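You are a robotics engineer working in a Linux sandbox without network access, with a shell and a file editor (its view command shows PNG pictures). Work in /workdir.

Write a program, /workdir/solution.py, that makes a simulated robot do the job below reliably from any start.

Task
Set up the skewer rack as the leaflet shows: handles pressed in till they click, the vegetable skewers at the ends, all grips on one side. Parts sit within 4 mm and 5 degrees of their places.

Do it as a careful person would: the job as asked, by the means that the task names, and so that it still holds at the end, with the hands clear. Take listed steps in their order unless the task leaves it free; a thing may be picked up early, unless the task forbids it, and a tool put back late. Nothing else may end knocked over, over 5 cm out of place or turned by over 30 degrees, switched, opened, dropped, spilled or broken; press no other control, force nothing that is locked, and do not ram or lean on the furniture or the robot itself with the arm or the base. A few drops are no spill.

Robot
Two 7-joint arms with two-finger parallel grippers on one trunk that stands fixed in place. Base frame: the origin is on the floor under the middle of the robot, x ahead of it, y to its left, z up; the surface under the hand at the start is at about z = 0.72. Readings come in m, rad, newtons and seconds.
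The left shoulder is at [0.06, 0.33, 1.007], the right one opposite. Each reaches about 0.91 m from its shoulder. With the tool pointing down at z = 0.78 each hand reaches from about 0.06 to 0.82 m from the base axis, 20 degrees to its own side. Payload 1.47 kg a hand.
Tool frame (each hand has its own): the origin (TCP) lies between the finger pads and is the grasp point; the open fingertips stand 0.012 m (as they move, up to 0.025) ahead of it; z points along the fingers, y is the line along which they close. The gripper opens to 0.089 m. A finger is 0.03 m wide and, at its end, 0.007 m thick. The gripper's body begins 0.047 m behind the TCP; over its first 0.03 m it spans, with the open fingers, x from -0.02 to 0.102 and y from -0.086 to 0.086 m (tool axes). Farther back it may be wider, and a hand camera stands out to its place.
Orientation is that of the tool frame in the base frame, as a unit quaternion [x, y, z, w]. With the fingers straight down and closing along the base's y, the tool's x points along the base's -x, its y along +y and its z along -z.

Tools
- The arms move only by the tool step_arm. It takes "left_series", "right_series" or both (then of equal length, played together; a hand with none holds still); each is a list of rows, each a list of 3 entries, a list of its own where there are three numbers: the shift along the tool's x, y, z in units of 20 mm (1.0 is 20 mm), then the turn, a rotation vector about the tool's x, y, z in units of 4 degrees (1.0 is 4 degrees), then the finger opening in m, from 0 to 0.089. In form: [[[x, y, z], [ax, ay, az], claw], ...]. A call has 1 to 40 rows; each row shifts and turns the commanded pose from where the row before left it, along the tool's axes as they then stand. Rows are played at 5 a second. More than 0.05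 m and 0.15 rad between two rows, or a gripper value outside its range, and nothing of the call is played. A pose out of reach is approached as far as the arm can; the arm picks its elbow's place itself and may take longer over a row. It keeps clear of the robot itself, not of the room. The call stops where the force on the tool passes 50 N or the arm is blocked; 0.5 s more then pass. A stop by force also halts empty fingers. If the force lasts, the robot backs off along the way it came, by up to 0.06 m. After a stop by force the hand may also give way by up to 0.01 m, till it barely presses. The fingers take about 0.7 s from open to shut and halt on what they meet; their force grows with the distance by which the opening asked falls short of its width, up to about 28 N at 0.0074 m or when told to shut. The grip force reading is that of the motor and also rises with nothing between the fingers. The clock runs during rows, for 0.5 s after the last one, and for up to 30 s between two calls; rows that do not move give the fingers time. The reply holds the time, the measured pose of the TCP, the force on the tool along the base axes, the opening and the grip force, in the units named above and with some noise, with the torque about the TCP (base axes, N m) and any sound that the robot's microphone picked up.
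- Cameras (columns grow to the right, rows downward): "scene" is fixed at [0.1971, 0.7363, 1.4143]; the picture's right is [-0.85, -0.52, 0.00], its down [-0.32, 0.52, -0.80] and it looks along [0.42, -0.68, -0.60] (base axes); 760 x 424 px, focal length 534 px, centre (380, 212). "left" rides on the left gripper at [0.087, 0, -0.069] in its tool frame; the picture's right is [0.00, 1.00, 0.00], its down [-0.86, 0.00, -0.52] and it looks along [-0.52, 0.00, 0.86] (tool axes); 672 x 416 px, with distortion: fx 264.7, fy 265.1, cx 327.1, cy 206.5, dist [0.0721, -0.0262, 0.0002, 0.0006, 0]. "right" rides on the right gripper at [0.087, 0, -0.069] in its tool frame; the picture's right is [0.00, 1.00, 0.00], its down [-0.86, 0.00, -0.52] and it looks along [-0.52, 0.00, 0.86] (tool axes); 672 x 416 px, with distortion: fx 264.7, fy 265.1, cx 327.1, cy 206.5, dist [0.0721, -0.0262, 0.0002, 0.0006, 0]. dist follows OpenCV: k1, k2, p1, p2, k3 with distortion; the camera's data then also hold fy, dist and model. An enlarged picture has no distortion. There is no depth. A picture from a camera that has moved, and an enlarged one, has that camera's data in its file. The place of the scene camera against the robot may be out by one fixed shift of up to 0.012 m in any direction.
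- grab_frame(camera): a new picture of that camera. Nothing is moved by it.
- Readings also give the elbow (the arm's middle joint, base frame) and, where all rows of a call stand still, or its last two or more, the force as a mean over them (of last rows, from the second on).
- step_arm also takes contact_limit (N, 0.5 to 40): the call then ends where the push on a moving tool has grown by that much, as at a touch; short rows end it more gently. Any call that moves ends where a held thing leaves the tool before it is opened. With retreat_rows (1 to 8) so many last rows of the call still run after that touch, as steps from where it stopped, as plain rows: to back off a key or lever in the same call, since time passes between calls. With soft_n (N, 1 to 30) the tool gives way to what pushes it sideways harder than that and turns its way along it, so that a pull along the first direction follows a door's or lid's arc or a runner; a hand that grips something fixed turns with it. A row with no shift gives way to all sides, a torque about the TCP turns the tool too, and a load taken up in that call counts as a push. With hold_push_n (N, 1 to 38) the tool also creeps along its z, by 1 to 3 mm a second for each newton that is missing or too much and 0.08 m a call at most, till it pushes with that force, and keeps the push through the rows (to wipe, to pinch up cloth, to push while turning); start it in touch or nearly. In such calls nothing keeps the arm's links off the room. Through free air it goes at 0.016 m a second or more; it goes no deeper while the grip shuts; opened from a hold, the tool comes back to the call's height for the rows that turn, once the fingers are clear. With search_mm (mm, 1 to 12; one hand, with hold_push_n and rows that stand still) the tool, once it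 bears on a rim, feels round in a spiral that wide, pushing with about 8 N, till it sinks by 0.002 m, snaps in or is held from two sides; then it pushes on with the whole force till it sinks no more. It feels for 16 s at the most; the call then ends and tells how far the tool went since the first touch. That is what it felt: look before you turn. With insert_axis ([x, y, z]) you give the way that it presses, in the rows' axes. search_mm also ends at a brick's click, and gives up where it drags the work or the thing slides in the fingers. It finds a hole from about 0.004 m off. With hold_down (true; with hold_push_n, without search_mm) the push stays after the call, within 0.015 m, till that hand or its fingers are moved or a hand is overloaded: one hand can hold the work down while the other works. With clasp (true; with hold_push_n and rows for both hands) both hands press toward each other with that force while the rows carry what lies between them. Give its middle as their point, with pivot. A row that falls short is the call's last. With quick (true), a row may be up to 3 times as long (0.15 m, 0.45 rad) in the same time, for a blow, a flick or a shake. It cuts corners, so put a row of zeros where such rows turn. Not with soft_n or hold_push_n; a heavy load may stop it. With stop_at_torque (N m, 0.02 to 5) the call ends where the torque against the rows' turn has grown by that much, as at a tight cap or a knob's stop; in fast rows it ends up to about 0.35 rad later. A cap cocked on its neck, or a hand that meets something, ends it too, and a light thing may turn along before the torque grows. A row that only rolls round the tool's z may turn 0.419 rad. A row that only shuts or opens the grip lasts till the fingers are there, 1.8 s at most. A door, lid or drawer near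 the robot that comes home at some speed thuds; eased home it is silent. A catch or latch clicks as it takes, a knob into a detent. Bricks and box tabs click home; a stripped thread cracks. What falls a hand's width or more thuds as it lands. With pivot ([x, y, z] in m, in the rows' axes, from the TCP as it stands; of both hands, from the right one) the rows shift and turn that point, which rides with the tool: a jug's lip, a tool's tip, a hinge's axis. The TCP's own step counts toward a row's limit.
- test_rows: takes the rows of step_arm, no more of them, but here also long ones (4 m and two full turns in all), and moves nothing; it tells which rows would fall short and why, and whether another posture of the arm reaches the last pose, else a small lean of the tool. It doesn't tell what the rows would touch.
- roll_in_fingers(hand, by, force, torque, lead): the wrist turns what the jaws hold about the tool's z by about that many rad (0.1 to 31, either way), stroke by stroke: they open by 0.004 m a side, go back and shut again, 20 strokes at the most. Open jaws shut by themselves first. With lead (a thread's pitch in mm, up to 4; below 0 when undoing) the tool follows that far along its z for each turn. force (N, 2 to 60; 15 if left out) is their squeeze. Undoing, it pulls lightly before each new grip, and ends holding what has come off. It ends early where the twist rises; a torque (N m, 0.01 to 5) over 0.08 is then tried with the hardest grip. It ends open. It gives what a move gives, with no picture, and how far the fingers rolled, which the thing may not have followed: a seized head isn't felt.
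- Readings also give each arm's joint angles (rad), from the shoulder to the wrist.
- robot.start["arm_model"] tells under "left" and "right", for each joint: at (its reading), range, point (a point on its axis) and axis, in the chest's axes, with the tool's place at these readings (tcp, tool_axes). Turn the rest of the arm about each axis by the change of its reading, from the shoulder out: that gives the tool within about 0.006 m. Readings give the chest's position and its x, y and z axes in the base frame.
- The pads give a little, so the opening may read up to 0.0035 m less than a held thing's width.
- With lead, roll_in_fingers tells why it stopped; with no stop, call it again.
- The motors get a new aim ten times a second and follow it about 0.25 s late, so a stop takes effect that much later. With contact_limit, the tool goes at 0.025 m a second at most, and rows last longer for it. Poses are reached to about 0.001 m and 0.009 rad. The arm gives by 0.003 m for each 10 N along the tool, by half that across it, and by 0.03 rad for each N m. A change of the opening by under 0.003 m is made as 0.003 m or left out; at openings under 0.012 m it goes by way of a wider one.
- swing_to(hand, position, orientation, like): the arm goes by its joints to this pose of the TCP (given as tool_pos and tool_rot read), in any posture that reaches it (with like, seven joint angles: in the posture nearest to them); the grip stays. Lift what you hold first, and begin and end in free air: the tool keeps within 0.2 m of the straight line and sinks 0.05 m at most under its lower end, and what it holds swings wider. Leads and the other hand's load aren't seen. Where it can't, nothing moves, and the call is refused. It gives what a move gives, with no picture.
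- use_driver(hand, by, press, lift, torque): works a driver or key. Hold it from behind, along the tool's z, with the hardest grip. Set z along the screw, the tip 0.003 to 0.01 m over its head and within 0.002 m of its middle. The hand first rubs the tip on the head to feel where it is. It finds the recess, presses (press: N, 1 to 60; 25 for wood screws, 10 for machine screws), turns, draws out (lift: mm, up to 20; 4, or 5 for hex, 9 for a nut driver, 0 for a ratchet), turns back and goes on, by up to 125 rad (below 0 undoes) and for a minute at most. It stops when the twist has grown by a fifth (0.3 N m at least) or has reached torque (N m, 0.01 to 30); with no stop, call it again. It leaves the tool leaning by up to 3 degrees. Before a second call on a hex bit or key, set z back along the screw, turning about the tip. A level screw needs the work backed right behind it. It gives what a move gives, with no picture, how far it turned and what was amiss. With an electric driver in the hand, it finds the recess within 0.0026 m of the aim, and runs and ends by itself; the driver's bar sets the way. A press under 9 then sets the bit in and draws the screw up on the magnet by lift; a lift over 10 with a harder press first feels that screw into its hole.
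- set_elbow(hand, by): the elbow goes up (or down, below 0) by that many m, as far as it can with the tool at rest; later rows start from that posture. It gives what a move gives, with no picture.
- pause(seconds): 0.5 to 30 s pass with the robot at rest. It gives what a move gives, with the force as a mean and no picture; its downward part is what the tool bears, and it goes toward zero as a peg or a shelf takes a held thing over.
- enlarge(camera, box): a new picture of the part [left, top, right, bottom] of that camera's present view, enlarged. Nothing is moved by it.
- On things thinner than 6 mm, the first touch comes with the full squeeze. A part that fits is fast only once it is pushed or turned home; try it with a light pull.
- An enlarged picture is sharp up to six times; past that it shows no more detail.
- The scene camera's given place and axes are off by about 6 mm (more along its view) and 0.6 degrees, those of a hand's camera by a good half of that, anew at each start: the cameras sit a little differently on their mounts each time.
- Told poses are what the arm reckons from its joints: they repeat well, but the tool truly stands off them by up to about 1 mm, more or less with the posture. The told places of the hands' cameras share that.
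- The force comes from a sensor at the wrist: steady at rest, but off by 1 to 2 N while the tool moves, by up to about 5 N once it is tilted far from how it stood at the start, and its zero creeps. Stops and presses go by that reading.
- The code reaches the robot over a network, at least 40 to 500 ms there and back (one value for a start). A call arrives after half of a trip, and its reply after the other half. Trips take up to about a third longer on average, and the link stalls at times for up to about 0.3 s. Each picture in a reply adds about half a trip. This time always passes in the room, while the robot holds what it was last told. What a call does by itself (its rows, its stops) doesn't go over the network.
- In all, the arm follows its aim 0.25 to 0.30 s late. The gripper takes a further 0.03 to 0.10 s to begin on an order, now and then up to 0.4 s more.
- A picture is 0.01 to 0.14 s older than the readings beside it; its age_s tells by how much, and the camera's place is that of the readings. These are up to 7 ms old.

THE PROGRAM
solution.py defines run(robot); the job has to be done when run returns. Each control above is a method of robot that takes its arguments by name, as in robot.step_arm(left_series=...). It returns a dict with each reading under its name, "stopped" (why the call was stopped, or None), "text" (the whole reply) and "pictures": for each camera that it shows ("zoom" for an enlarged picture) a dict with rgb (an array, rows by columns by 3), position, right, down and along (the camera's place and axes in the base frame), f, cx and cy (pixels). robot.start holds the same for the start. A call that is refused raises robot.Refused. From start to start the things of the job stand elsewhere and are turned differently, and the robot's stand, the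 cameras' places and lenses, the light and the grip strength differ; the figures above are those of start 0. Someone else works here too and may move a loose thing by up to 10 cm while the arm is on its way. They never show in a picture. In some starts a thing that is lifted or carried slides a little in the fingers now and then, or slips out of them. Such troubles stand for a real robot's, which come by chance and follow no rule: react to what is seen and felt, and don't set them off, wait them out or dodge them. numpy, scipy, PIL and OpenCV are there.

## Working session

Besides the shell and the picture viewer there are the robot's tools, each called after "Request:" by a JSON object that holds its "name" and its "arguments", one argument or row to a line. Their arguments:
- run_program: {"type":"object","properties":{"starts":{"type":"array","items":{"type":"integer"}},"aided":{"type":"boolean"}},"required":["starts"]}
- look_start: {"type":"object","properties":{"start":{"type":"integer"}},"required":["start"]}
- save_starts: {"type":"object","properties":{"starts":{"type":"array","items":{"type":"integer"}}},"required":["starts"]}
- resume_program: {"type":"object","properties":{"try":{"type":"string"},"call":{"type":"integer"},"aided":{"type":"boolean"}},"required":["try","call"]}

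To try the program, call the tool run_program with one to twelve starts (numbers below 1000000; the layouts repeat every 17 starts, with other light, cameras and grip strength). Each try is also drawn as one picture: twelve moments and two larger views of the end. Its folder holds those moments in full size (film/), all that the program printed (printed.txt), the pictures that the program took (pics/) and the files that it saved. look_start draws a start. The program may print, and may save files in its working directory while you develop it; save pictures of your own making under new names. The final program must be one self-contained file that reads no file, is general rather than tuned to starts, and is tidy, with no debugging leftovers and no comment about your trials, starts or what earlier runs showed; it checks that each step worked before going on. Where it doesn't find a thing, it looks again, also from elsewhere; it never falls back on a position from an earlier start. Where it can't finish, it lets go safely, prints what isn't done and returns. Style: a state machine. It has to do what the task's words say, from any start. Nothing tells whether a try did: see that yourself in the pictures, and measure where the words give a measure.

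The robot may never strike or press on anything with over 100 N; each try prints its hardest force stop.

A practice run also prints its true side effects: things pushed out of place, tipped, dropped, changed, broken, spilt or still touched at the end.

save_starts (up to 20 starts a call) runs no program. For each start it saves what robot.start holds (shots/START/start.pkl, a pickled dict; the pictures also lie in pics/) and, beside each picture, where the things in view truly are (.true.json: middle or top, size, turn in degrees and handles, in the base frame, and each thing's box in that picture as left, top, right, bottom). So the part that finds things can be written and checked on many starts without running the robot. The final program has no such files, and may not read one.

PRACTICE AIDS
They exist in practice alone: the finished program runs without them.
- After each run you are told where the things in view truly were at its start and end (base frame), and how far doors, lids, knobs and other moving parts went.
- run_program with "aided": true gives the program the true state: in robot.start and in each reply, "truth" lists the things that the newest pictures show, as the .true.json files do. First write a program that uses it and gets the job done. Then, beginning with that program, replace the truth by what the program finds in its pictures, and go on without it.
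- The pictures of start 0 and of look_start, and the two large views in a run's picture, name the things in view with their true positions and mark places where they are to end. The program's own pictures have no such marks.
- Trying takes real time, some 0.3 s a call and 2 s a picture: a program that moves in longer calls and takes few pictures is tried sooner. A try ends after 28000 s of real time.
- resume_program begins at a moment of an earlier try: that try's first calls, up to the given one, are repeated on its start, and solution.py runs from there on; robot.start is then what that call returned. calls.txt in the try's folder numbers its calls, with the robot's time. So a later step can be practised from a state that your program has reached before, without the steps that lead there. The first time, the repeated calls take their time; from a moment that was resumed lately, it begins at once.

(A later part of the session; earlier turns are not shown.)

```bash
cd /workdir && cat src/c_dims.py src/d1_view.py src/d2_fit.py
```

```text
# ---------------------------------------------------------------------------------------- parts
# The frame of a part lies in the middle of its foot, with x along it. That of a skewer lies in
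# the middle of its grip, with x toward the tip.

BASE = (0.116, 0.082, 0.022)      # half length, half width, height
EAR = (0.140, 0.042)              # half length over the ears, half width of an ear
RECESS = (0.104, 0.060, 0.008)    # half length, half width, height of its floor
SLOT_Y = 0.071
HOLE = (0.128, 0.030)
PAN = (0.102, 0.058, 0.026)
RAIL = (0.108, 0.0015, 0.060)
NOTCHES = (-0.085, -0.051, -0.017, 0.017, 0.051, 0.085)
HANDLE_GRIP_HEIGHT = 0.068        # above the tips of the pins
FOOD = (0.049, 0.160)             # from the middle of a skewer's grip
SKEWER_TIP = 0.202

# What tells an edge (any contrast, warmer inside, darker inside) or a surface in a picture.
CONTRAST, WARMER, DARKER, RED, WOOD, GREENS, BROWN, BLACK, GREY = range(9)
COLOURS = {RED: ((-14, 16), (0.22, 2), (0.12, 2)),     # hue, saturation, brightness
           WOOD: ((25, 64), (0.2, 2), (0.25, 2)),
           GREENS: ((60, 115), (0.35, 2), (0.12, 2)),
           BROWN: ((15, 32), (0.27, 2), (0.1, 0.78)),
           BLACK: ((-360, 360), (-1, 0.22), (-1, 0.45)),
           GREY: ((-360, 360), (-1, 0.2), (0.25, 2))}
X, Y, Z = np.eye(3)
CORNER, MARKING, ROUND = np.cos(45 * DEG), 0.0, -1.0


class Model:
    """What a thing looks like: points on its edges, coloured points, and boxes that hide things.

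    An edge is a thin rod. It shows where its outline faces within a spread of its outward direction.
    """

    def __init__(self, period=np.pi):
        self.period = period               # of its looks, as it turns on the table
        self.edges = np.zeros((0, 13))     # point, tangent, outward, radius, spread, cue, scatter
        self.patches = np.zeros((0, 4))    # point, cue
        self.boxes = np.zeros((0, 2, 3))

    def edge(self, start, end, cue, outward=Z, spread=CORNER, radius=0.0, scatter=0.0003, spacing=0.005):
        start, end = np.array(start, float), np.array(end, float)
        count = max(1, round(length(end - start) / spacing))
        points = start + np.outer((np.arange(count) + 0.5) / count, end - start)
        common = np.r_[unit(end - start), unit(np.array(outward, float)), radius, spread, cue, scatter]
        self.edges = np.vstack([self.edges, np.c_[points, np.tile(common, (count, 1))]])

    def rod(self, start, end, radius, cue, **options):
        self.edge(start, end, cue, spread=ROUND, radius=radius, **options)

    def ring(self, centre, axis, size, cue, facing, count=12, **options):
        """A circle; facing tells whether it is the upper (1) or lower (-1) rim of a disc, or flat (0)."""
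        first = unit(np.cross(axis, (0.1, 1.0, 0.2)))
        for angle in np.arange(count) * 2 * np.pi / count:
            radial = np.cos(angle) * first + np.sin(angle) * np.cross(axis, first)
            point, half = centre + size * radial, 1e-4 * np.cross(axis, radial)
            self.edge(point - half, point + half, cue, radial + facing * axis, CORNER if facing else MARKING, **options)

    def prism(self, corners, low, high, cue, radius=0.0, **options):
        """An upright solid over a counter-clockwise polygon, with edges rounded by the radius."""
        corners = np.c_[corners, np.zeros(len(corners))]
        sides = unit(np.roll(corners, -1, 0) - corners)
        normals = np.cross(sides, Z)
        for index, (start, end) in enumerate(zip(corners, np.roll(corners, -1, 0))):
            inset, trim = radius * normals[index], radius * sides[index]
            for level, facing in ((low + radius, -1), (high - radius, 1)):
                self.edge(start - inset + trim + level * Z, end - inset - trim + level * Z, cue,
                          normals[index] + facing * Z, radius=radius, **options)
            if np.cross(sides[index - 1], sides[index])[2] > 0.9:
                outward = normals[index - 1] + normals[index]
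                self.edge(start - radius * outward + (low + radius) * Z, start - radius * outward + (high - radius) * Z,
                          cue, outward, radius=radius, **options)

    def box(self, low, high):
        self.boxes = np.concatenate([self.boxes, np.sort([low, high], axis=0)[None]])

    def paint(self, xs, ys, zs, cue):
        self.patches = np.vstack([self.patches, [(*point, cue) for point in itertools.product(xs, ys, zs)]])

    def include(self, other, frame):
        """Adds another model, shifted and turned by right angles."""
        turn, edges = frame[:3, :3].T, other.edges
        self.edges = np.vstack([self.edges, np.c_[apply(frame, edges[:, :3]), edges[:, 3:6] @ turn, edges[:, 6:9] @ turn, edges[:, 9:]]])
        self.patches = np.vstack([self.patches, np.c_[apply(frame, other.patches[:, :3]), other.patches[:, 3]]])
        self.boxes = np.concatenate([self.boxes, np.sort(apply(frame, other.boxes), axis=1)])
        return self

    def corners(self):
        """The corners of a box around the thing."""
        low = (self.edges[:, :3] - self.edges[:, 9:10]).min(axis=0)
        high = (self.edges[:, :3] + self.edges[:, 9:10]).max(axis=0)
        return np.array(list(itertools.product(*zip(low, high))))


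def rectangle(x, y, half_length, half_width):
    return np.array([(1, -1), (1, 1), (-1, 1), (-1, -1)]) * (half_length, half_width) + (x, y)


def base_model():
    model, (body, width, top) = Model(), BASE
    half = np.array([(body, -width), (body, -EAR[1]), (EAR[0], -EAR[1]), EAR, (body, EAR[1]), (body, width)])
    model.prism(np.vstack([half, -half]), 0, top, WARMER, radius=0.0015, spacing=0.007)
    model.box((-body, -width, 0), (body, width, RECESS[2]))
    for side in (-1, 1):
        model.box((-body, side * RECESS[1], 0), (body, side * width, top))
        model.box((side * RECESS[0], -width, 0), (side * body, width, top))
        model.box((side * body, -EAR[1], 0), (side * EAR[0], EAR[1], top))
        model.paint(np.linspace(-0.1, 0.1, 12), [side * 0.078], [top], RED)
        model.paint([side * 0.11, side * 0.134], np.linspace(-0.02, 0.02, 3), [top], RED)
        for other in (-1, 1):
            model.ring(np.array([side * HOLE[0], other * HOLE[1], top - 0.0008]), Z, 0.0033, DARKER, 0, count=8)
    model.paint(np.linspace(-0.08, 0.08, 5), np.linspace(-0.04, 0.04, 3), [RECESS[2]], RED)
    return model


def holder_model():
    model = Model(period=2 * np.pi)
    model.prism(rectangle(0, 0, 0.116, 0.070), 0, 0.006, WARMER, radius=0.001, spacing=0.008)
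    model.box((-0.116, -0.070, 0), (0.116, 0.070, 0.006))
    blocks = [(0, y, 0.116, 0.011) for y in (0.002, 0.057)] + [(x, -0.056, 0.042, 0.012) for x in (-0.06, 0.06)]
    for x, y, half_length, half_width in blocks:
        model.prism(rectangle(x, y, half_length, half_width), 0, 0.020, CONTRAST, radius=0.001, spacing=0.01)
        model.box((x - half_length, y - half_width, 0), (x + half_length, y + half_width, 0.020))
        model.paint(x + np.linspace(-0.9, 0.9, 6) * half_length, y + np.array([-0.007, 0.007]), [0.020], WOOD)
    model.paint(np.linspace(-0.105, 0.105, 6), (-0.026, 0.03), [0.006], WOOD)
    return model


def pan_model():
    model, (long, wide, top), bend, wall = Model(), PAN, 0.010, 0.0007
    for angle in np.arange(4) * np.pi / 2:
        outward, along = np.round(pose(yaw=angle)[:3, :2].T)
        reach, half = abs(outward @ PAN), abs(along @ PAN) - bend
        middle = (reach - wall) * outward + (top - wall) * Z
        model.rod(middle - half * along, middle + half * along, wall, CONTRAST, scatter=0.0006, spacing=0.008)
        foot = (reach - 0.005) * outward + 0.005 * Z
        model.edge(foot - half * along, foot + half * along, CONTRAST, outward - Z, radius=0.005,
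                   scatter=0.001, spacing=0.016)
        floor = (reach - 0.007) * outward + 0.003 * Z
        model.edge(floor - half * along, floor + half * along, CONTRAST, outward, MARKING, scatter=0.002, spacing=0.016)
        model.box(reach * outward - half * along, (reach - 0.002) * outward + half * along + top * Z)
        centre = middle + half * along - (bend - wall) * outward
        arc = [centre + (bend - wall) * (np.cos(turn) * outward + np.sin(turn) * along) for turn in np.linspace(0, np.pi / 2, 4)]
        for start, end in itertools.pairwise(arc):
            model.rod(start, end, wall, CONTRAST, scatter=0.0008)
    model.box((-long, -wide, 0), (long, wide, 0.003))
    model.paint(np.linspace(-0.08, 0.08, 5), np.linspace(-0.04, 0.04, 3), [0.003], GREY)
    return model


def rail_model():
    model, (long, half, top) = Model(), RAIL
    notch = [(0.007, 0), (0.0034, -0.0036), (0.0034, -0.011), (-0.0034, -0.011), (-0.0034, -0.0036), (-0.007, 0)]
    outline = [(-long, 0), (long, 0), (long, top)]
    outline += [(x + dx, top + dz) for x in NOTCHES[::-1] for dx, dz in notch] + [(-long, top)]
    outline = np.array([(x, 0, z) for x, z in outline])
    for start, end in zip(outline, np.roll(outline, -1, 0)):
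        outward = np.cross(Y, unit(end - start))
        for face in (-half * Y, half * Y):
            if outward[2] > 0.5:
                model.edge(start + face, end + face, CONTRAST, face, MARKING, spacing=0.007)
            else:
                model.edge(start + face, end + face, CONTRAST, outward + unit(face), spacing=0.004 + 0.016 * abs(outward[2]))
    model.box((-long, -half, 0), (long, half, top - 0.011))
    return model


def handle_model():
    model, top, bend = Model(), HANDLE_GRIP_HEIGHT, 0.008
    model.rod((-0.019, 0, top), (0.019, 0, top), 0.008, DARKER, spacing=0.004)
    model.box((-0.021, -0.0065, top - 0.0065), (0.021, 0.0065, top + 0.0065))
    model.paint(np.linspace(-0.017, 0.017, 6), [0], [top + 0.007], BLACK)
    for side in (-1, 1):
        foot = side * HOLE[1] * X
        model.ring(np.array([side * 0.018, 0, top]), side * X, 0.005, DARKER, 1, radius=0.003, scatter=0.0005)
        model.rod(foot + 0.002 * Z, foot + 0.012 * Z, 0.003, CONTRAST, spacing=0.004)
        model.rod(foot + 0.017 * Z, foot + (top - bend) * Z, 0.003, CONTRAST, spacing=0.004)
        model.ring(foot + 0.013 * Z, Z, 0.006, CONTRAST, -1)
        model.ring(foot + 0.0155 * Z, Z, 0.006, CONTRAST, 1)
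        model.box(foot + (-0.0028, -0.0028, 0), foot + (0.0028, 0.0028, top - bend))
        model.box(foot + (-0.0052, -0.0052, 0.0125), foot + (0.0052, 0.0052, 0.016))
        arc = [foot + (side * bend * (np.cos(turn) - 1), 0, top + bend * (np.sin(turn) - 1)) for turn in np.linspace(0, np.pi / 3, 3)]
        for start, end in itertools.pairwise(arc):
            model.rod(start, end, 0.003, CONTRAST, scatter=0.0006)
    return model


def skewer_model(colour, pitch, slice_width):
    model = Model(period=2 * np.pi)
    model.rod(-0.018 * X, 0.018 * X, 0.006, WARMER, spacing=0.004)
    model.box((-0.020, -0.005, -0.005), (0.020, 0.005, 0.005))
    model.paint(np.linspace(-0.016, 0.016, 9), [0], [0.005], BROWN)
    for side in (-1, 1):
        model.ring(side * 0.018 * X, side * X, 0.004, WARMER, 1, radius=0.002)
        for start, end in ((0.023, FOOD[0] - 0.003), (FOOD[1] + 0.004, SKEWER_TIP - 0.010)):
            model.edge((start, side * 0.0025, 0), (end, side * 0.0025, 0), CONTRAST, side * Y, MARKING, scatter=0.0006)
    food = Model()
    food.prism(rectangle(np.mean(FOOD), 0, np.ptp(FOOD) / 2, 0.011), -0.011, 0.011, WARMER, radius=0.004, scatter=0.0015)
    model.include(food, pose())
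    model.box((FOOD[0], -0.010, -0.010), (FOOD[1], 0.010, 0.010))
    model.paint(np.mean(FOOD) + pitch * np.arange(-1.5, 2), (-0.005, 0, 0.005), [0.010], colour)
    for index, side, (face, along) in itertools.product((-1, 0, 1), (-1, 1), ((Y, Z), (-Y, Z), (Z, Y), (-Z, Y))):
        middle = (np.mean(FOOD) + index * pitch + side * slice_width / 2) * X + 0.0097 * face
        model.edge(middle - 0.007 * along, middle + 0.007 * along, CONTRAST, X, MARKING, scatter=0.001, spacing=0.007)
    return model


def hand_model(width, with_camera):
    """Only the boxes of a gripper, for what it hides."""
    model, tip = Model(), FINGERTIP + 0.001 - 1.55 * width ** 2
    for side in (-1, 1):
        model.box((-0.017, side * (width / 2 - 0.001), tip - 0.042), (0.017, side * (width / 2 + 0.010), tip))
        model.box((-0.019, side * width / 2, -0.06), (0.019, side * (width / 2 + 0.019), tip - 0.028))
        model.box((-0.020, -side * 0.002, -0.10), (0.020, side * (width / 2 + 0.042), -0.042))
    if with_camera:
        model.box((-0.040, -0.052, -0.32), (0.040, 0.052, -0.06))
        model.box((0.070, -0.021, -0.108), (0.120, 0.021, -0.057))
        model.box((0.030, -0.009, -0.18), (0.110, 0.009, -0.09))
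    return model


MODELS = {"base": base_model(), "holder": holder_model(), "pan": pan_model(), "rail": rail_model(),
          "handle": handle_model(), "lamb": skewer_model(RED, 0.030, 0.0075),
          "vegetable": skewer_model(GREENS, 0.031, 0.012)}
STOWED = {"rail": [pose(0, y, 0.006) for y in (0.002, 0.057)],       # where the holder keeps its parts
          "handle": [pose(x, -0.056, 0.007) for x in (-0.06, 0.06)]}


# ------------------------------------------------------------------------------------- pictures

def doubt(shift, turn):
    """How far a pose may be off along and about its three axes, from millimetres and degrees."""
    return np.maximum(np.r_[np.ones(3) * shift / 1000, np.ones(3) * turn * DEG], 1e-6)


SURE = doubt(0, 0)


class Body:
    """A thing, where it is believed to be, and how far that may be off, turning about a pivot."""

    def __init__(self, model, frame, spread=SURE, pivot=(0, 0, 0)):
        self.model, self.pose, self.guess = model, frame, frame
        self.spread, self.pivot = spread, pose(*pivot)

    def corners(self):
        return apply(self.pose, self.model.corners)

    def departure(self):
        return between(self.guess @ self.pivot, self.pose @ self.pivot)

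    def moved(self, vector):
        return self.pose @ self.pivot @ step(vector) @ inverse(self.pivot)

    def leverage(self, points, normals):
        """How far each kind of move carries the points along their normals."""
        local = inverse(self.pose @ self.pivot)
        normals = normals @ local[:3, :3].T
        return np.c_[normals, np.cross(apply(local, points), normals)]


def hidden(points, eye, bodies):
    """Which of the points lie behind a box of the bodies, seen from the eye."""
    result = np.zeros(len(points), bool)
    for body in bodies:
        local = inverse(body.pose)
        starts, end = apply(local, points)[:, None], apply(local, eye)
        rays = np.where(abs(end - starts) < 1e-9, 1e-9, end - starts)
        enter = (body.model.boxes[:, 0] + 0.0009 - starts) / rays
        leave = (body.model.boxes[:, 1] - 0.0009 - starts) / rays
        first, last = np.minimum(enter, leave).max(axis=2), np.maximum(enter, leave).min(axis=2)
        result |= (np.maximum(first, 0) < np.minimum(last, 1)).any(axis=1)
    return result


def ramp(values, low, high):
    return np.clip((values - low) / (high - low), 0, 1)


def blurred(image, sigma):
    return cv2.GaussianBlur(image, (0, 0), sigma)


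def slopes(image):
    return np.dstack([cv2.Sobel(image, cv2.CV_32F, 1, 0), cv2.Sobel(image, cv2.CV_32F, 0, 1)]) / 8


def sample(image, pixels):
    """The image's values at a table of pixels; nothing outside it."""
    return np.atleast_3d(cv2.remap(image, pixels.astype(np.float32), None, cv2.INTER_LINEAR))


class View:
    """A picture without distortion, the camera that took it, and the hands that may be in the way."""

    def __init__(self, picture, mount, hands):
        self.told = np.eye(4)
        self.told[:3, :3] = Rotation.from_matrix(np.c_[picture["right"], picture["down"], picture["along"]]).as_matrix()
        self.told[:3, 3] = picture["position"]
        self.mount, self.slip, self.hands = mount, Body(None, np.eye(4)), hands
        self.focal, self.centre = picture["f"], np.array([picture["cx"], picture["cy"]])
        self.rgb = blurred(np.asarray(picture["rgb"], np.float32) / 255, 0.7)
        self.size = np.array(self.rgb.shape[1::-1])
        total = self.rgb.sum(axis=2)
        self.darkness = -np.sqrt(total)
        self.warmth = 2 * (self.rgb[..., 0] - self.rgb[..., 2]) / (total + 0.25)
        self.slopes = np.dstack([slopes(self.warmth), slopes(self.darkness)])
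        self.cache = {}

    @property
    def pose(self):
        """The told pose, corrected for how the camera sits and for how the arm stood."""
        return self.told @ self.mount.pose @ self.slip.pose

    def shift(self, seen, known):
        """Corrects the camera's pose so that a thing seen at one pose appears at the known one."""
        self.slip.pose = self.slip.pose @ inverse(self.pose) @ known @ inverse(seen) @ self.pose

    def project(self, points):
        """The pixels of the points, and the size of a pixel there."""
        local = apply(inverse(self.pose), points)
        size = np.maximum(local[..., 2], 1e-3) / self.focal
        return local[..., :2] / size[..., None] + self.centre, size

    def shows(self, points, bodies):
        pixels, size = self.project(points)
        inside = ((pixels > 3) & (pixels < self.size - 4)).all(axis=1) & (size * self.focal > 0.02)
        inside[inside] = ~hidden(points[inside], self.pose[:3, 3], [*bodies, *self.hands])
        return inside

    def outline(self, body):
        """The points of a body's edges that face the right way, their outward normals, cues and scatters."""
        edges, turn = body.model.edges, body.pose[:3, :3].T
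        axes, tangents = apply(body.pose, edges[:, :3]), edges[:, 3:6] @ turn
        across = np.cross(tangents, unit(self.pose[:3, 3] - axes))
        clear = np.tile(np.linalg.norm(across, axis=1) > 0.25, 2)
        edges, axes, normals = np.tile(edges, (2, 1)), np.tile(axes, (2, 1)), unit(np.vstack([across, -across]))
        keep = clear & (np.sum(normals * (edges[:, 6:9] @ turn), axis=1) > edges[:, 10] - 1e-3)
        return (axes + edges[:, 9:10] * normals)[keep], normals[keep], edges[keep, 11].astype(int), edges[keep, 12]

    def directions(self, normals):
        """The normals of edges as they lie in the picture."""
        return unit(normals @ self.pose[:3, :2])

    def measure(self, body, bodies, reach):
        """Looks across a body's visible outline for the nearest clear edges.

        Gives the outline's points and normals, the edges' distances and clearness, and the noise.
        """
        outline = self.outline(body)
        points, normals, cues, scatter = (values[self.shows(outline[0], bodies)] for values in outline)
        if not len(points):
            return points, normals, scatter, scatter, scatter
        pixel = self.project(points)[1]
        noise = np.hypot(scatter, 0.5 * pixel)
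        reach = np.maximum(reach, 3 * noise)
        count = int(np.clip(1.4 * np.max(reach / pixel), 6, 60))
        steps, stride = np.arange(-count - 1, count + 2), reach / count
        values = sample(self.slopes, self.project(points[:, None] + (stride[:, None] * steps)[..., None] * normals[:, None])[0])
        direction = self.directions(normals)[:, None]
        warmer, darker = -np.sum(values[..., :2] * direction, axis=2), -np.sum(values[..., 2:] * direction, axis=2)
        response = np.choose(cues[:, None], [np.hypot(warmer, darker), warmer, darker])
        before, middle, after = response[:, :-2], response[:, 1:-1], response[:, 2:]
        peaks = np.where((middle >= before) & (middle > after), np.maximum(middle, 0), 0)
        best = np.arange(len(points)), np.argmax(np.sqrt(peaks) * np.exp(-(steps[1:-1] / count) ** 2), axis=1)
        fraction = (after - before)[best] / np.maximum(2 * (2 * middle - before - after)[best], 1e-9)
        distance = (steps[1:-1][best[1]] + np.clip(fraction, -0.5, 0.5)) * stride
        return points, normals, distance, ramp(peaks[best], 0.006, 0.025), noise

    def evidence(self, cue, blur):
        """A map of where a cue shows: an edge's direction, doubled if its sign is unknown, or a colour."""
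        if (cue, blur) not in self.cache:
            if blur:
                found = blurred(self.evidence(cue, 0), blur) * (max(1, blur / 1.5) if cue < RED else 1)
            elif cue in COLOURS:
                hsv = cv2.cvtColor(self.rgb, cv2.COLOR_RGB2HSV)
                hsv[..., 0] = (hsv[..., 0] + 180) % 360 - 180
                (low, high), soft = np.array(COLOURS[cue], np.float32).T, np.array([4, 0.07, 0.07], np.float32)
                found = np.dstack([ramp(np.minimum(hsv - low, high - hsv) / soft, -1, 1).min(axis=2)] * 2)
            else:
                warmer, darker = np.moveaxis(-self.slopes.view(np.complex64), 2, 0)
                found = [warmer ** 2 + darker ** 2, warmer, darker][cue]
                found = found / (abs(found) + [0.02 ** 2, 0.02, 0.02][cue])
                found = np.dstack([found.real, found.imag])
            self.cache[cue, blur] = found
        return self.cache[cue, blur]

    def witnesses(self, body, bodies, count):
        """Points of a body that the picture should show, their cues and weights, and the share in sight.

        An edge's weight holds its direction as a complex number. Rare directions and colours weigh more.
        """
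        points, normals, cues, _ = self.outline(body)
        shown = np.flatnonzero(self.shows(points, bodies) if bodies else np.ones(len(points)))
        share = len(shown) / len(points)
        shown = shown[np.linspace(0, len(shown) - 1, min(count, len(shown))).astype(int)]
        directions = self.directions(normals[shown]) @ (1, 1j)
        rarity = 1 / (np.sum(np.outer(directions, directions.conj()).real ** 8, axis=1) + 0.1 * len(shown))
        patches = apply(body.pose, body.model.patches[:, :3])
        seen = self.shows(patches, [other for other in bodies if other is not body]) if bodies else slice(None)
        colours = body.model.patches[seen, 3].astype(int)
        tints = 1 / (np.sum(colours[:, None] == colours, axis=1) + 2)
        tints *= 0.3 / max(tints.sum(), 0.6)
        directions *= np.where(cues[shown] == CONTRAST, directions, 1) * rarity * (1 - tints.sum()) / max(rarity.sum(), 1e-9)
        return np.vstack([points[shown], patches[seen]]), np.r_[cues[shown], colours], np.r_[directions, tints], share

    def likeness(self, body, bodies, frames, blur, count=120):
        """How well the picture shows a body at each of the frames near its pose, and the share in sight."""
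        points, cues, weights, share = self.witnesses(body, bodies, count)
        points = np.c_[apply(inverse(body.pose), points), np.ones(len(points))]
        local = (inverse(self.pose) @ frames)[:, :3].astype(np.float32) @ points.T.astype(np.float32)
        pixels = np.moveaxis(self.focal * local[:, :2] / np.maximum(local[:, 2:], 1e-3), 1, 2) + self.centre.astype(np.float32)
        blur = np.clip(2.0 ** np.round(np.log2(blur / self.project(body.corners().mean(axis=0))[1])), 1, 16)
        scores = np.zeros(len(frames))
        for cue in np.unique(cues):
            values, weight = sample(self.evidence(cue, blur), pixels[:, cues == cue]), weights[cues == cue]
            size = abs(weight)
            scores += np.minimum(values[..., 0] * (weight.real / size) + values[..., 1] * (weight.imag / size), 1) @ size
        return scores, share
# -------------------------------------------------------------------------------------- fitting

EDGE_KINSHIP = 8.0    # so many neighbouring points of an edge tell no more than one


def fit(views, bodies, others=(), reaches=(0.002, 0.001, 0.001), cameras=()):
    """Moves the bodies and cameras, within their doubts, till the outlines lie on the pictures' edges."""
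    unknowns = [*bodies, *cameras]
    columns = {body: slice(6 * index, 6 * index + 6) for index, body in enumerate(unknowns)}
    spread = np.concatenate([body.spread for body in unknowns])
    for reach in reaches:
        tables = []
        for view, body in itertools.product(views, bodies):
            points, normals, distance, clearness, noise = view.measure(body, [*bodies, *others], reach)
            rates = np.zeros((len(points), len(spread)))
            rates[:, columns[body]] = body.leverage(points, normals)
            for part in (view.mount, view.slip):
                if part in columns:
                    rates[:, columns[part]] = -Body(None, view.pose).leverage(points, normals)
            tables.append((rates * spread, distance, clearness, noise))
        rates, distance, clearness, noise = map(np.concatenate, zip(*tables))
        departure = np.concatenate([body.departure() for body in unknowns]) / spread
        change = np.zeros(len(spread))
        for slack in reach * np.array([1.0, 0.5, 0.25, 0.12]):
            misfit = (distance - rates @ change) / np.maximum(1.5 * noise, slack)
            weights = clearness / (1 + misfit ** 2) ** 2 / noise ** 2 / EDGE_KINSHIP
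            knowledge = rates.T @ (rates * weights[:, None]) + np.eye(len(spread))
            change = np.linalg.solve(knowledge, rates.T @ (weights * distance) - departure)
        for body in unknowns:
            body.pose = body.moved((change * spread)[columns[body]])


def likeness(views, body, others, frames, blur):
    """How well the pictures together show a body at each of the frames, and how much of it they show."""
    scores, shares = zip(*(view.likeness(body, [body, *others], frames, blur) for view in views))
    return np.array(shares) @ np.array(scores) / max(sum(shares), 1e-9), max(shares)


def support(views, body, others=()):
    """How well the pictures bear out a body's pose; nothing if they show too little of it."""
    scores, share = likeness(views, body, others, body.pose[None], 0.0005)
    return scores[0] * ramp(share, 0.05, 0.15)


def home_in(views, body, others=()):
    """Tries poses all over a body's doubt, then ever closer around the best, and moves it to the very best."""
    random = np.random.default_rng(0)
    lever = np.linalg.norm(np.cross(body.model.corners[:, None] - body.pivot[:3, 3], np.eye(3)), axis=2).max(axis=0)
    moves = np.vstack([np.zeros(6), random.normal(size=(1200, 6)) * body.spread])
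    for blur in (0.003, 0.002, 0.001, 0.0007):
        scores = likeness(views, body, others, body.moved(moves), blur)[0] - 0.004 * np.sum((moves / body.spread) ** 2, axis=1)
        best = moves[np.argsort(-scores)[:30]]
        jitter = np.minimum(body.spread, blur / np.r_[1.5, 1.5, 1.5, lever])
        moves = np.vstack([best, np.repeat(best, 20, axis=0) + random.normal(size=(600, 6)) * jitter])
    body.pose = body.moved(best[0])


def sweep(view, model, attitude, centre, radius, count):
    """The places and headings around a centre at which a picture best shows a thing, best first."""
    corners = apply(attitude, model.corners)
    middle = corners.mean(axis=0) * (1, 1, 0)
    line = np.arange(-radius, radius, 0.006)
    offsets = np.array([(x, y, 0, 0, 0, 0) for x in line for y in line if np.hypot(x, y) < radius])
    offsets = offsets[view.shows(offsets[:, :3] + (*centre[:2], TABLE), [])]
    found, period = [], model.period if attitude[2, 2] > 0.9 else 2 * np.pi
    for yaw in np.arange(0, period, 0.009 / np.linalg.norm((corners - middle)[:, :2], axis=1).max()) if len(offsets) else ():
        body = Body(model, pose(*centre[:2], TABLE, yaw) @ shifted(attitude, -middle))
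        frames = step(offsets) @ body.pose
        scores = view.likeness(body, [], frames, 0.005, count=60)[0]
        found += [(scores[index], frames[index]) for index in np.argsort(-scores)[:8 * count]]
    best = []
    for _, frame in sorted(found, key=lambda entry: -entry[0]):
        if len(best) < count and all(gap(model, frame, other) > 0.025 for other in best):
            best.append(frame)
    return best


def gap(model, first, second):
    """How far the corners of a thing lie apart at most between two of its poses."""
    return np.linalg.norm(apply(first, model.corners) - apply(second, model.corners), axis=1).max()


def refine(views, model, frame, spread, others=(), pivot=(0, 0, 0)):
    """The body near a frame that fits the pictures best, and how well they bear it out."""
    body = Body(model, frame, spread, pivot)
    home_in(views, body, others)
    fit(views, [body], others)
    return body, support(views, body, others)


def turned_like(frame, example, model):
    """Of the poses at which a thing looks the same, the one that points the way of the example."""
    return frame @ pose(yaw=np.pi) if model.period == np.pi and frame[:3, 0] @ example[:3, 0] < 0 else frame
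```

```bash
cd /workdir && cat src/e_plan.py src/e2_views.py src/f_bench.py
```

```text
# -------------------------------------------------------------------------- how to hold a part

def wall_hold(x, y, top, depth, flip, pitch):
    """The tool's pose on an upright wall; the pads' lowest corner is this deep below its top."""
    frame = pose(x, y, top - depth + PAD_HALF_WIDTH * abs(np.sin(pitch)), flip, 0, np.pi)
    return frame @ pose(x=0.4 * depth * np.sin(pitch), pitch=pitch) @ pose(z=-FINGERTIP)


def bar_hold(x, z, overlap, flip, pitch, roll):
    """The tool's pose on a level bar; the fingertips reach this far past its axis."""
    return pose(x, 0, z, flip, 0, np.pi + roll) @ pose(pitch=pitch) @ pose(z=overlap - FINGERTIP)


def holds(kind):
    """The ways to hold a part, as (cost, pose of the tool in the part's frame)."""
    flips, found = (0.0, np.pi), []
    if kind == "pan":
        for side, flip, pitch, x in itertools.product((-1, 1), flips, range(0, 45, 5), (0, 0.02, 0.04)):
            depth = 0.017 + 0.005 * np.sin(pitch * DEG)
            hold = wall_hold(-x * np.cos(flip), side * 0.057, PAN[2], depth, flip, pitch * DEG)
            found.append(((pitch / 25) ** 2 + (x / 0.025) ** 2, hold))
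    elif kind == "rail":
        for flip, pitch in itertools.product(flips, range(-10, 40, 5)):
            found.append(((pitch / 20) ** 2, wall_hold(0, 0, RAIL[2], 0.029, flip, pitch * DEG)))
    elif kind == "handle":
        for flip, pitch, roll in itertools.product(flips, range(-10, 25, 5), range(-30, 35, 5)):
            hold = bar_hold(0, HANDLE_GRIP_HEIGHT, 0.019, flip, pitch * DEG, roll * DEG)
            found.append(((pitch / 15) ** 2 + (roll / 15) ** 2, hold))
    else:
        for pitch, roll in itertools.product(range(0, 20, 4), range(-16, 20, 4)):
            overlap = 0.009 - PAD_HALF_WIDTH * np.sin(pitch * DEG) - 0.018 * abs(np.sin(roll * DEG))
            if overlap > 0.0038:
                found.append(((pitch / 12) ** 2 + (roll / 12) ** 2, bar_hold(0.002, 0, overlap, 0, pitch * DEG, roll * DEG)))
    return sorted(found, key=lambda entry: entry[0])


def base_holds():
    """The ways to take the base by one of its walls."""
    sides = [wall_hold(0, y, BASE[2], 0.011, flip, pitch * DEG)
             for y, flip, pitch in itertools.product((-SLOT_Y, SLOT_Y), (0, np.pi), (0, 10))]
    ends = [pose(x, yaw=np.pi / 2) @ wall_hold(0, 0, BASE[2], 0.011, flip, 0)
            for x, flip in itertools.product((-0.122, 0.122), (0, np.pi))]
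    return sides + ends


def leaflet_steps(base, left, right):
    """The parts in the leaflet's order, each with the poses on the base that it may have.

    Of two like parts the far one comes first, and the skewers' grips face the right arm.
    """
    def far_first(points, arm):
        return sorted(points, key=lambda point: -length(apply(base, point) - arm.shoulder))

    floor, flips = RECESS[2], (0, np.pi)
    steps = [("pan", [pose(0, 0, floor, flip) for flip in flips])]
    for point in far_first([(0, -SLOT_Y, floor), (0, SLOT_Y, floor)], left):
        steps.append(("rail", [pose(*point, flip) for flip in flips]))
    for point in far_first([(-HOLE[0], 0, 0.009), (HOLE[0], 0, 0.009)], left):
        steps.append(("handle", [pose(*point, flip - np.pi / 2) for flip in flips]))
    side = far_first([-Y, Y], right)[1][1]
    for kind, notches in (("lamb", NOTCHES[1:-1]), ("vegetable", (NOTCHES[0], NOTCHES[-1]))):
        for point in far_first([(x, side * 0.103, 0.058) for x in notches], right):
            steps.append((kind, [pose(*point, -side * np.pi / 2)]))
    return steps


def effort(arm, frame):
    """The strain of working at a pose and just above it."""
    return max(arm.strain(frame), arm.strain(raised(frame, 0.08)))


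def crowding(hand, frame, obstacles):
    """A cost for how many points of the obstacles, and of the table, lie within the hand at a pose."""
    points = apply(inverse(frame), obstacles)[:, None]
    inside = ((points > hand.boxes[:, 0] - 0.001) & (points < hand.boxes[:, 1] + 0.001)).all(axis=2).any(axis=1)
    lowest = min(apply(frame, list(itertools.product(*box.T)))[:, 2].min() for box in hand.boxes)
    return np.sqrt(inside.sum()) + 1000 * max(0.0, TABLE - lowest)


def best_plan(arm, kind, opening, source, places, around_source, around_places):
    """The hold that best takes a part from its source to one of the places, and that place's index."""
    hand, plans = hand_model(opening, with_camera=True), []
    for cost, hold in holds(kind):
        grasp = source @ hold
        cost += effort(arm, grasp)
        if np.isfinite(cost) and grasp[2, 2] < -0.5:
            cost += crowding(hand, grasp, around_source)
            for index, place in enumerate(places):
                strain = effort(arm, place @ hold) + 0.1 * abs(arm.twist(place @ hold) - arm.twist(grasp))
                if np.isfinite(strain):
                    plans.append((cost + strain + crowding(hand, place @ hold, around_places), hold, index))
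    return min(plans, key=lambda plan: plan[0])[1:] if plans else None


# ------------------------------------------------------------------------------ where to look from

CAMERA_PLACE = np.array([0.087, 0.0, -0.069])    # in the tool's frame
CAMERA_AXES = np.array([[0, 1, 0], [-0.856, 0, -0.517], [-0.517, 0, 0.856]]).T
SIGHT_ANGLE = 22 * DEG                           # from the tool's z to the middle of what the fingers leave free
SIGHT = np.array([-np.sin(SIGHT_ANGLE), 0.0, np.cos(SIGHT_ANGLE)])


def sighted(orientation, target, distance):
    """The tool's pose, turned as given, from which its camera has the target in clear sight."""
    frame = orientation.copy()
    frame[:3, 3] = target - orientation[:3, :3] @ (CAMERA_PLACE + distance * SIGHT)
    return frame


def view_from_above(arm, target, distance, twist, lean=0.0):
    """A pose that looks down on the target, leaning outward no more than the reach needs."""
    span = target - arm.shoulder
    bearing = np.arctan2(span[1], span[0])
    across = np.array([np.sin(bearing), -np.cos(bearing), 0.0])
    for angle in np.arange(lean, 56 * DEG, 5 * DEG):
        frame = sighted(tool_pose(target, across * angle, bearing + np.pi + twist), target, distance)
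        if arm.strain(frame) < 0.6:
            return frame
    raise Setback(f"the {arm.side} arm cannot look at that place")


def side_views(arm, work, target, along):
    """Poses that watch, from the arm's own side, a tool at work on a part lying along a direction; best first."""
    worker, found = apply(work, HAND_OUTLINE), []
    for azimuth, elevation, spin in itertools.product(range(40, 170, 10), (40, 48), range(-180, 180, 20)):
        azimuth = arm.sign * azimuth * DEG
        level = pose(yaw=azimuth + np.pi, pitch=elevation * DEG, roll=spin * DEG)
        orientation = level @ pose(pitch=-np.pi / 2 - SIGHT_ANGLE) @ pose(roll=np.pi)
        end_on = abs(np.cos(azimuth) * along[0] + np.sin(azimuth) * along[1])
        for distance in (0.30, 0.35, 0.40):
            frame = sighted(orientation, target, distance)
            outline = apply(frame, HAND_OUTLINE)
            wrist = frame[:3, 3] - WRIST_BEHIND * frame[:3, 2]
            room = np.linalg.norm(outline[:, None, :2] - worker[None, :, :2], axis=2).min()
            if (outline[:, 2].min() < CLEAR_HEIGHT + 0.015 or outline[:, 0].max() > 0.8 or room < 0.08
                    or arm.sign * wrist[1] < 0.15 or arm.stretch(frame) < 0.28):
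                continue
            way = length(frame[:3, 3] - arm.pose[:3, 3]) + 0.1 * abs(arm.twist(frame) - arm.twist(arm.pose))
            found.append((3 * end_on ** 4 + arm.strain(frame) + 0.3 * abs(np.sin(spin * DEG)) + 5 * distance + way, frame))
    return [frame for cost, frame in sorted(found, key=lambda entry: entry[0]) if np.isfinite(cost)]
# ------------------------------------------------------------------------- what is on the table

SKEWERS = ("lamb", "vegetable")
AREAS = {"middle": (0.60, 0.03), "left": (0.68, 0.33), "right": (0.62, -0.29)}
FIRST_LOOK = {"base": "middle", "holder": "left", "pan": "left", "rail": "left", "handle": "left",
              "lamb": "right", "vegetable": "right"}
LYING = {"base": pose(), "holder": pose(), "pan": pose(), "rail": pose(z=RAIL[1], roll=np.pi / 2),
         "handle": pose(z=0.006, roll=88 * DEG), "lamb": pose(z=0.017), "vegetable": pose(z=0.017)}
CLEAR, FAIR, FAINT = 0.62, 0.45, 0.32        # support for a thing that is surely, probably or possibly there
MOUNT_DOUBT = doubt((3, 3, 8), 0.4)
POSTURE_DOUBT = doubt(0.4, 0.08)             # of a camera, between two postures of its arm
ROUGH = doubt((5, 5, 10), (0.6, 0.6, 3))     # of a thing seen by a camera whose mount is not known yet
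RESTING = doubt((4, 4, 1.5), (0.5, 0.7, 2))
SURVEYED = doubt(1.5, 0.15)
IN_SLOT = doubt((1.5, 1.2, 0.7), (2, 0.4, 0.7))


@dataclass(eq=False)
class Part:
    kind: str
    pose: np.ndarray
    slot: np.ndarray = None    # its pose in the holder, as long as it stands there
    seat: np.ndarray = None    # its pose on the base, once it is there

    @property
    def model(self):
        return MODELS[self.kind]


def apart(first, second):
    """Whether two sightings are of different things."""
    return length(np.subtract(*(apply(thing.pose, thing.model.corners.mean(axis=0)) for thing in (first, second)))) > 0.02


class Bench:
    """What is known of the things on the table, and the ways of looking for them."""

    def __init__(self, robot):
        self.robot = robot
        self.left, self.right = self.arms = Arm(robot, "left"), Arm(robot, "right")
        self.left.other, self.right.other = self.right, self.left
        self.mounts = {arm: Body(None, np.eye(4), MOUNT_DOUBT) for arm in self.arms}
        self.calibrated = False
        self.base = self.holder = None
        self.parts = [Part(kind, None, slot) for kind, slots in STOWED.items() for slot in slots]

    def rack(self, without=None):
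        """The bodies of the parts that sit on the base."""
        return [Body(part.model, self.base @ part.seat) for part in self.parts if part.seat is not None and part is not without]

    def model(self, kind, without=None):
        """The looks of a thing; the base and the holder with the parts that are on them."""
        if kind not in ("base", "holder"):
            return MODELS[kind]
        model = Model(MODELS[kind].period).include(MODELS[kind], pose())
        for part in self.parts:
            place = part.seat if kind == "base" else part.slot
            if place is not None and part is not without:
                model.include(part.model, place)
                model.period = max(model.period, part.model.period)
        return model

    def fixtures(self, without=None):
        return [Body(self.model("base", without), self.base), Body(self.model("holder", without), self.holder)]

    def obstacles(self, without=None):
        """Points on all known things."""
        loose = [part for part in self.parts if part.slot is None and part.seat is None and part is not without]
        return np.vstack([apply(body.pose, body.model.edges[:, :3]) for body in self.fixtures(without) + loose])

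    def move_holder(self, frame):
        self.holder = footprint(frame)
        for part in self.parts:
            if part.slot is not None:
                part.pose = self.holder @ part.slot

    def look(self, arm, points=None):
        """A picture from a hand's camera, enlarged as far as it still shows the points."""
        lens = self.robot.start["pictures"][arm.side]
        size = np.array(lens["rgb"].shape[1::-1])
        low, high = np.zeros(2), size
        if points is not None:
            local = (apply(inverse(arm.pose), points) - CAMERA_PLACE) @ CAMERA_AXES
            pixels = lens["f"] * local[:, :2] / np.maximum(local[:, 2:], 0.03) + (lens["cx"], lens["cy"])
            low, high = np.clip([pixels.min(axis=0) - 22, pixels.max(axis=0) + 22], 0, size)
        half = size / 2 * np.clip(np.max((high - low) / size), 0.25, 1)
        middle = np.clip((low + high) / 2, half, size - half)
        reply = self.robot.enlarge(camera=arm.side, box=np.round([*middle - half, *middle + half]).astype(int).tolist())
        hands = [Body(hand_model(each.width, with_camera=each is not arm), each.pose) for each in self.arms]
        return View(reply["pictures"]["zoom"], self.mounts[arm], hands)

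    def park(self, arm):
        goal = view_from_above(arm, np.array([0.52, arm.sign * 0.38, TABLE]), 0.36, -arm.sign * 90 * DEG)
        arm.travel(goal, slack=0.05)

    def make_way(self, arm, goal):
        """Parks the other arm if it is near the place where this one is going."""
        other = arm.other
        spans = apply(goal, HAND_OUTLINE)[:, None] - apply(other.pose, np.vstack([HAND_OUTLINE, *other.cargo]))
        if np.linalg.norm(spans[..., :2], axis=2).min() < 0.12 or arm.sign * (other.pose[1, 3] - goal[1, 3]) > 0:
            self.park(other)

    def look_down(self, arm, target, distance, twist, lean=0.0, points=None):
        goal = view_from_above(arm, target, distance, arm.sign * twist, lean)
        self.make_way(arm, goal)
        arm.opening = WIDE_OPEN
        arm.travel(goal, slack=0.06)
        return self.look(arm, points)

    def is_loose(self, view, body, kind):
        """Whether a sighting is of its kind rather than of a like one, and not of a part on the base."""
        if kind in SKEWERS and kind != max(SKEWERS, key=lambda name: support([view], Body(MODELS[name], body.pose))):
            return False
        return all(apart(body, other) for other in self.rack() if other.model is body.model)

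    def search(self, kind, count=1, around=None, spread=RESTING):
        """Looks down on one part of the table after another; gives the poses at which the kind is seen."""
        first = AREAS[FIRST_LOOK[kind]] if around is None else tuple(around[:2])
        areas = sorted(set(AREAS.values()) - {first}, key=lambda area: length(np.subtract(area, first)))
        model, others = self.model(kind), [] if kind in ("base", "holder") else self.fixtures()
        enough = FAIR if len(model.boxes) > len(MODELS[kind].boxes) else CLEAR - 0.07
        for area, twist in [(first, -90), (first, 0), (first, 90)] + [(area, twist) for area in areas for twist in (-90, 0)]:
            arm, target = self.left if area[1] > -0.05 else self.right, np.r_[area, TABLE]
            view, found = self.look_down(arm.other if len(arm.cargo) else arm, target, 0.42, twist * DEG), []
            frames = sweep(view, model, LYING[kind], target, 0.27, count + 3)
            for body, score in sorted((refine([view], model, frame, spread, others) for frame in frames), key=lambda entry: -entry[1]):
                if score > enough and self.is_loose(view, body, kind) and all(apart(body, other) for other in found):
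                    found.append(body)
            if found:
                return [body.pose for body in found[:count]]
        raise Setback(f"no {kind} is to be seen")

    def track(self, view, kind, frame, spread=RESTING, others=(), enough=FAIR):
        """Where a view shows a thing: where it was, or else somewhere around; None if it is not seen."""
        model = self.model(kind)
        best, score = refine([view], model, frame, spread, others)
        if score < CLEAR or kind == "pan":
            for found in sweep(view, model, inverse(footprint(frame)) @ frame, apply(frame, model.corners.mean(axis=0)), 0.13, 3):
                body, rival = refine([view], model, turned_like(found, frame, model), np.maximum(spread, RESTING), others)
                if rival > score + (0.01 if kind == "pan" else 0.05) and self.is_loose(view, body, kind):
                    best, score = body, rival
        return best.pose if score > enough and self.is_loose(view, best, kind) else None

    def track_part(self, view, part):
        """Brings a part's pose up to date from a close view."""
        if part.slot is not None:
            found = self.track(view, "holder", self.holder)
            if found is None:
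                self.holder = None
                raise Setback("the holder is not where it was")
            self.move_holder(found)
            body, score = refine([view], part.model, part.pose, IN_SLOT, self.fixtures(part))
            found = body.pose if score > FAINT else None
        else:
            found = self.track(view, part.kind, part.pose, RESTING, self.fixtures(part))
        if found is None:
            self.parts.remove(part)
            raise Setback(f"the {part.kind} is not where it was")
        part.pose = found
        self.parts = [other for other in self.parts if other is part or other.kind != part.kind
                      or other.seat is not None or apart(part, other)]

    def base_has_moved(self, view, others=()):
        found = self.track(view, "base", self.base, SURVEYED, others, FAINT)
        return found is None or gap(MODELS["base"], footprint(found), self.base) > 0.007

    def survey(self, arms):
        """Finds the base and views it from three sides with each arm; gives the views.

        The first survey also tells how the cameras sit on the hands.
        """
        spread, views = RESTING if self.calibrated else 1.5 * ROUGH, []
        found = self.search("base", around=None if self.base is None else self.base[:3, 3], spread=spread)[0]
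        found = footprint(found if self.base is None else turned_like(found, self.base, MODELS["base"]))
        base = Body(MODELS["base"], found, doubt((20, 20, 0.3), (0.05, 0.05, 10)))
        self.base = found
        for arm, (twist, lean) in itertools.product(arms, ((-115, 0), (0, 25), (115, 0))):
            view = self.look_down(arm, raised(found, BASE[2])[:3, 3], 0.27, twist * DEG, lean * DEG, apply(found, self.model("base").corners))
            seen = self.track(view, "base", found, spread, enough=FAINT)
            if seen is None or gap(base.model, seen, found) > 0.04:
                raise Setback("the base is not where it was")
            view.slip.spread = POSTURE_DOUBT
            view.shift(seen, found)
            views.append(view)
        mounts = [] if self.calibrated else list(self.mounts.values())
        fit(views, [base], self.rack(), (0.003, 0.003, 0.002, 0.001, 0.001), [*mounts, *(view.slip for view in views)])
        if any(length(view.slip.departure() / POSTURE_DOUBT) > 8 for view in views) or support(views, base, self.rack()) < FAIR:
            for mount in mounts:
                mount.pose = mount.guess
            raise Setback("the views of the base do not agree")
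        self.base, self.calibrated = footprint(base.pose), True
        return views
```

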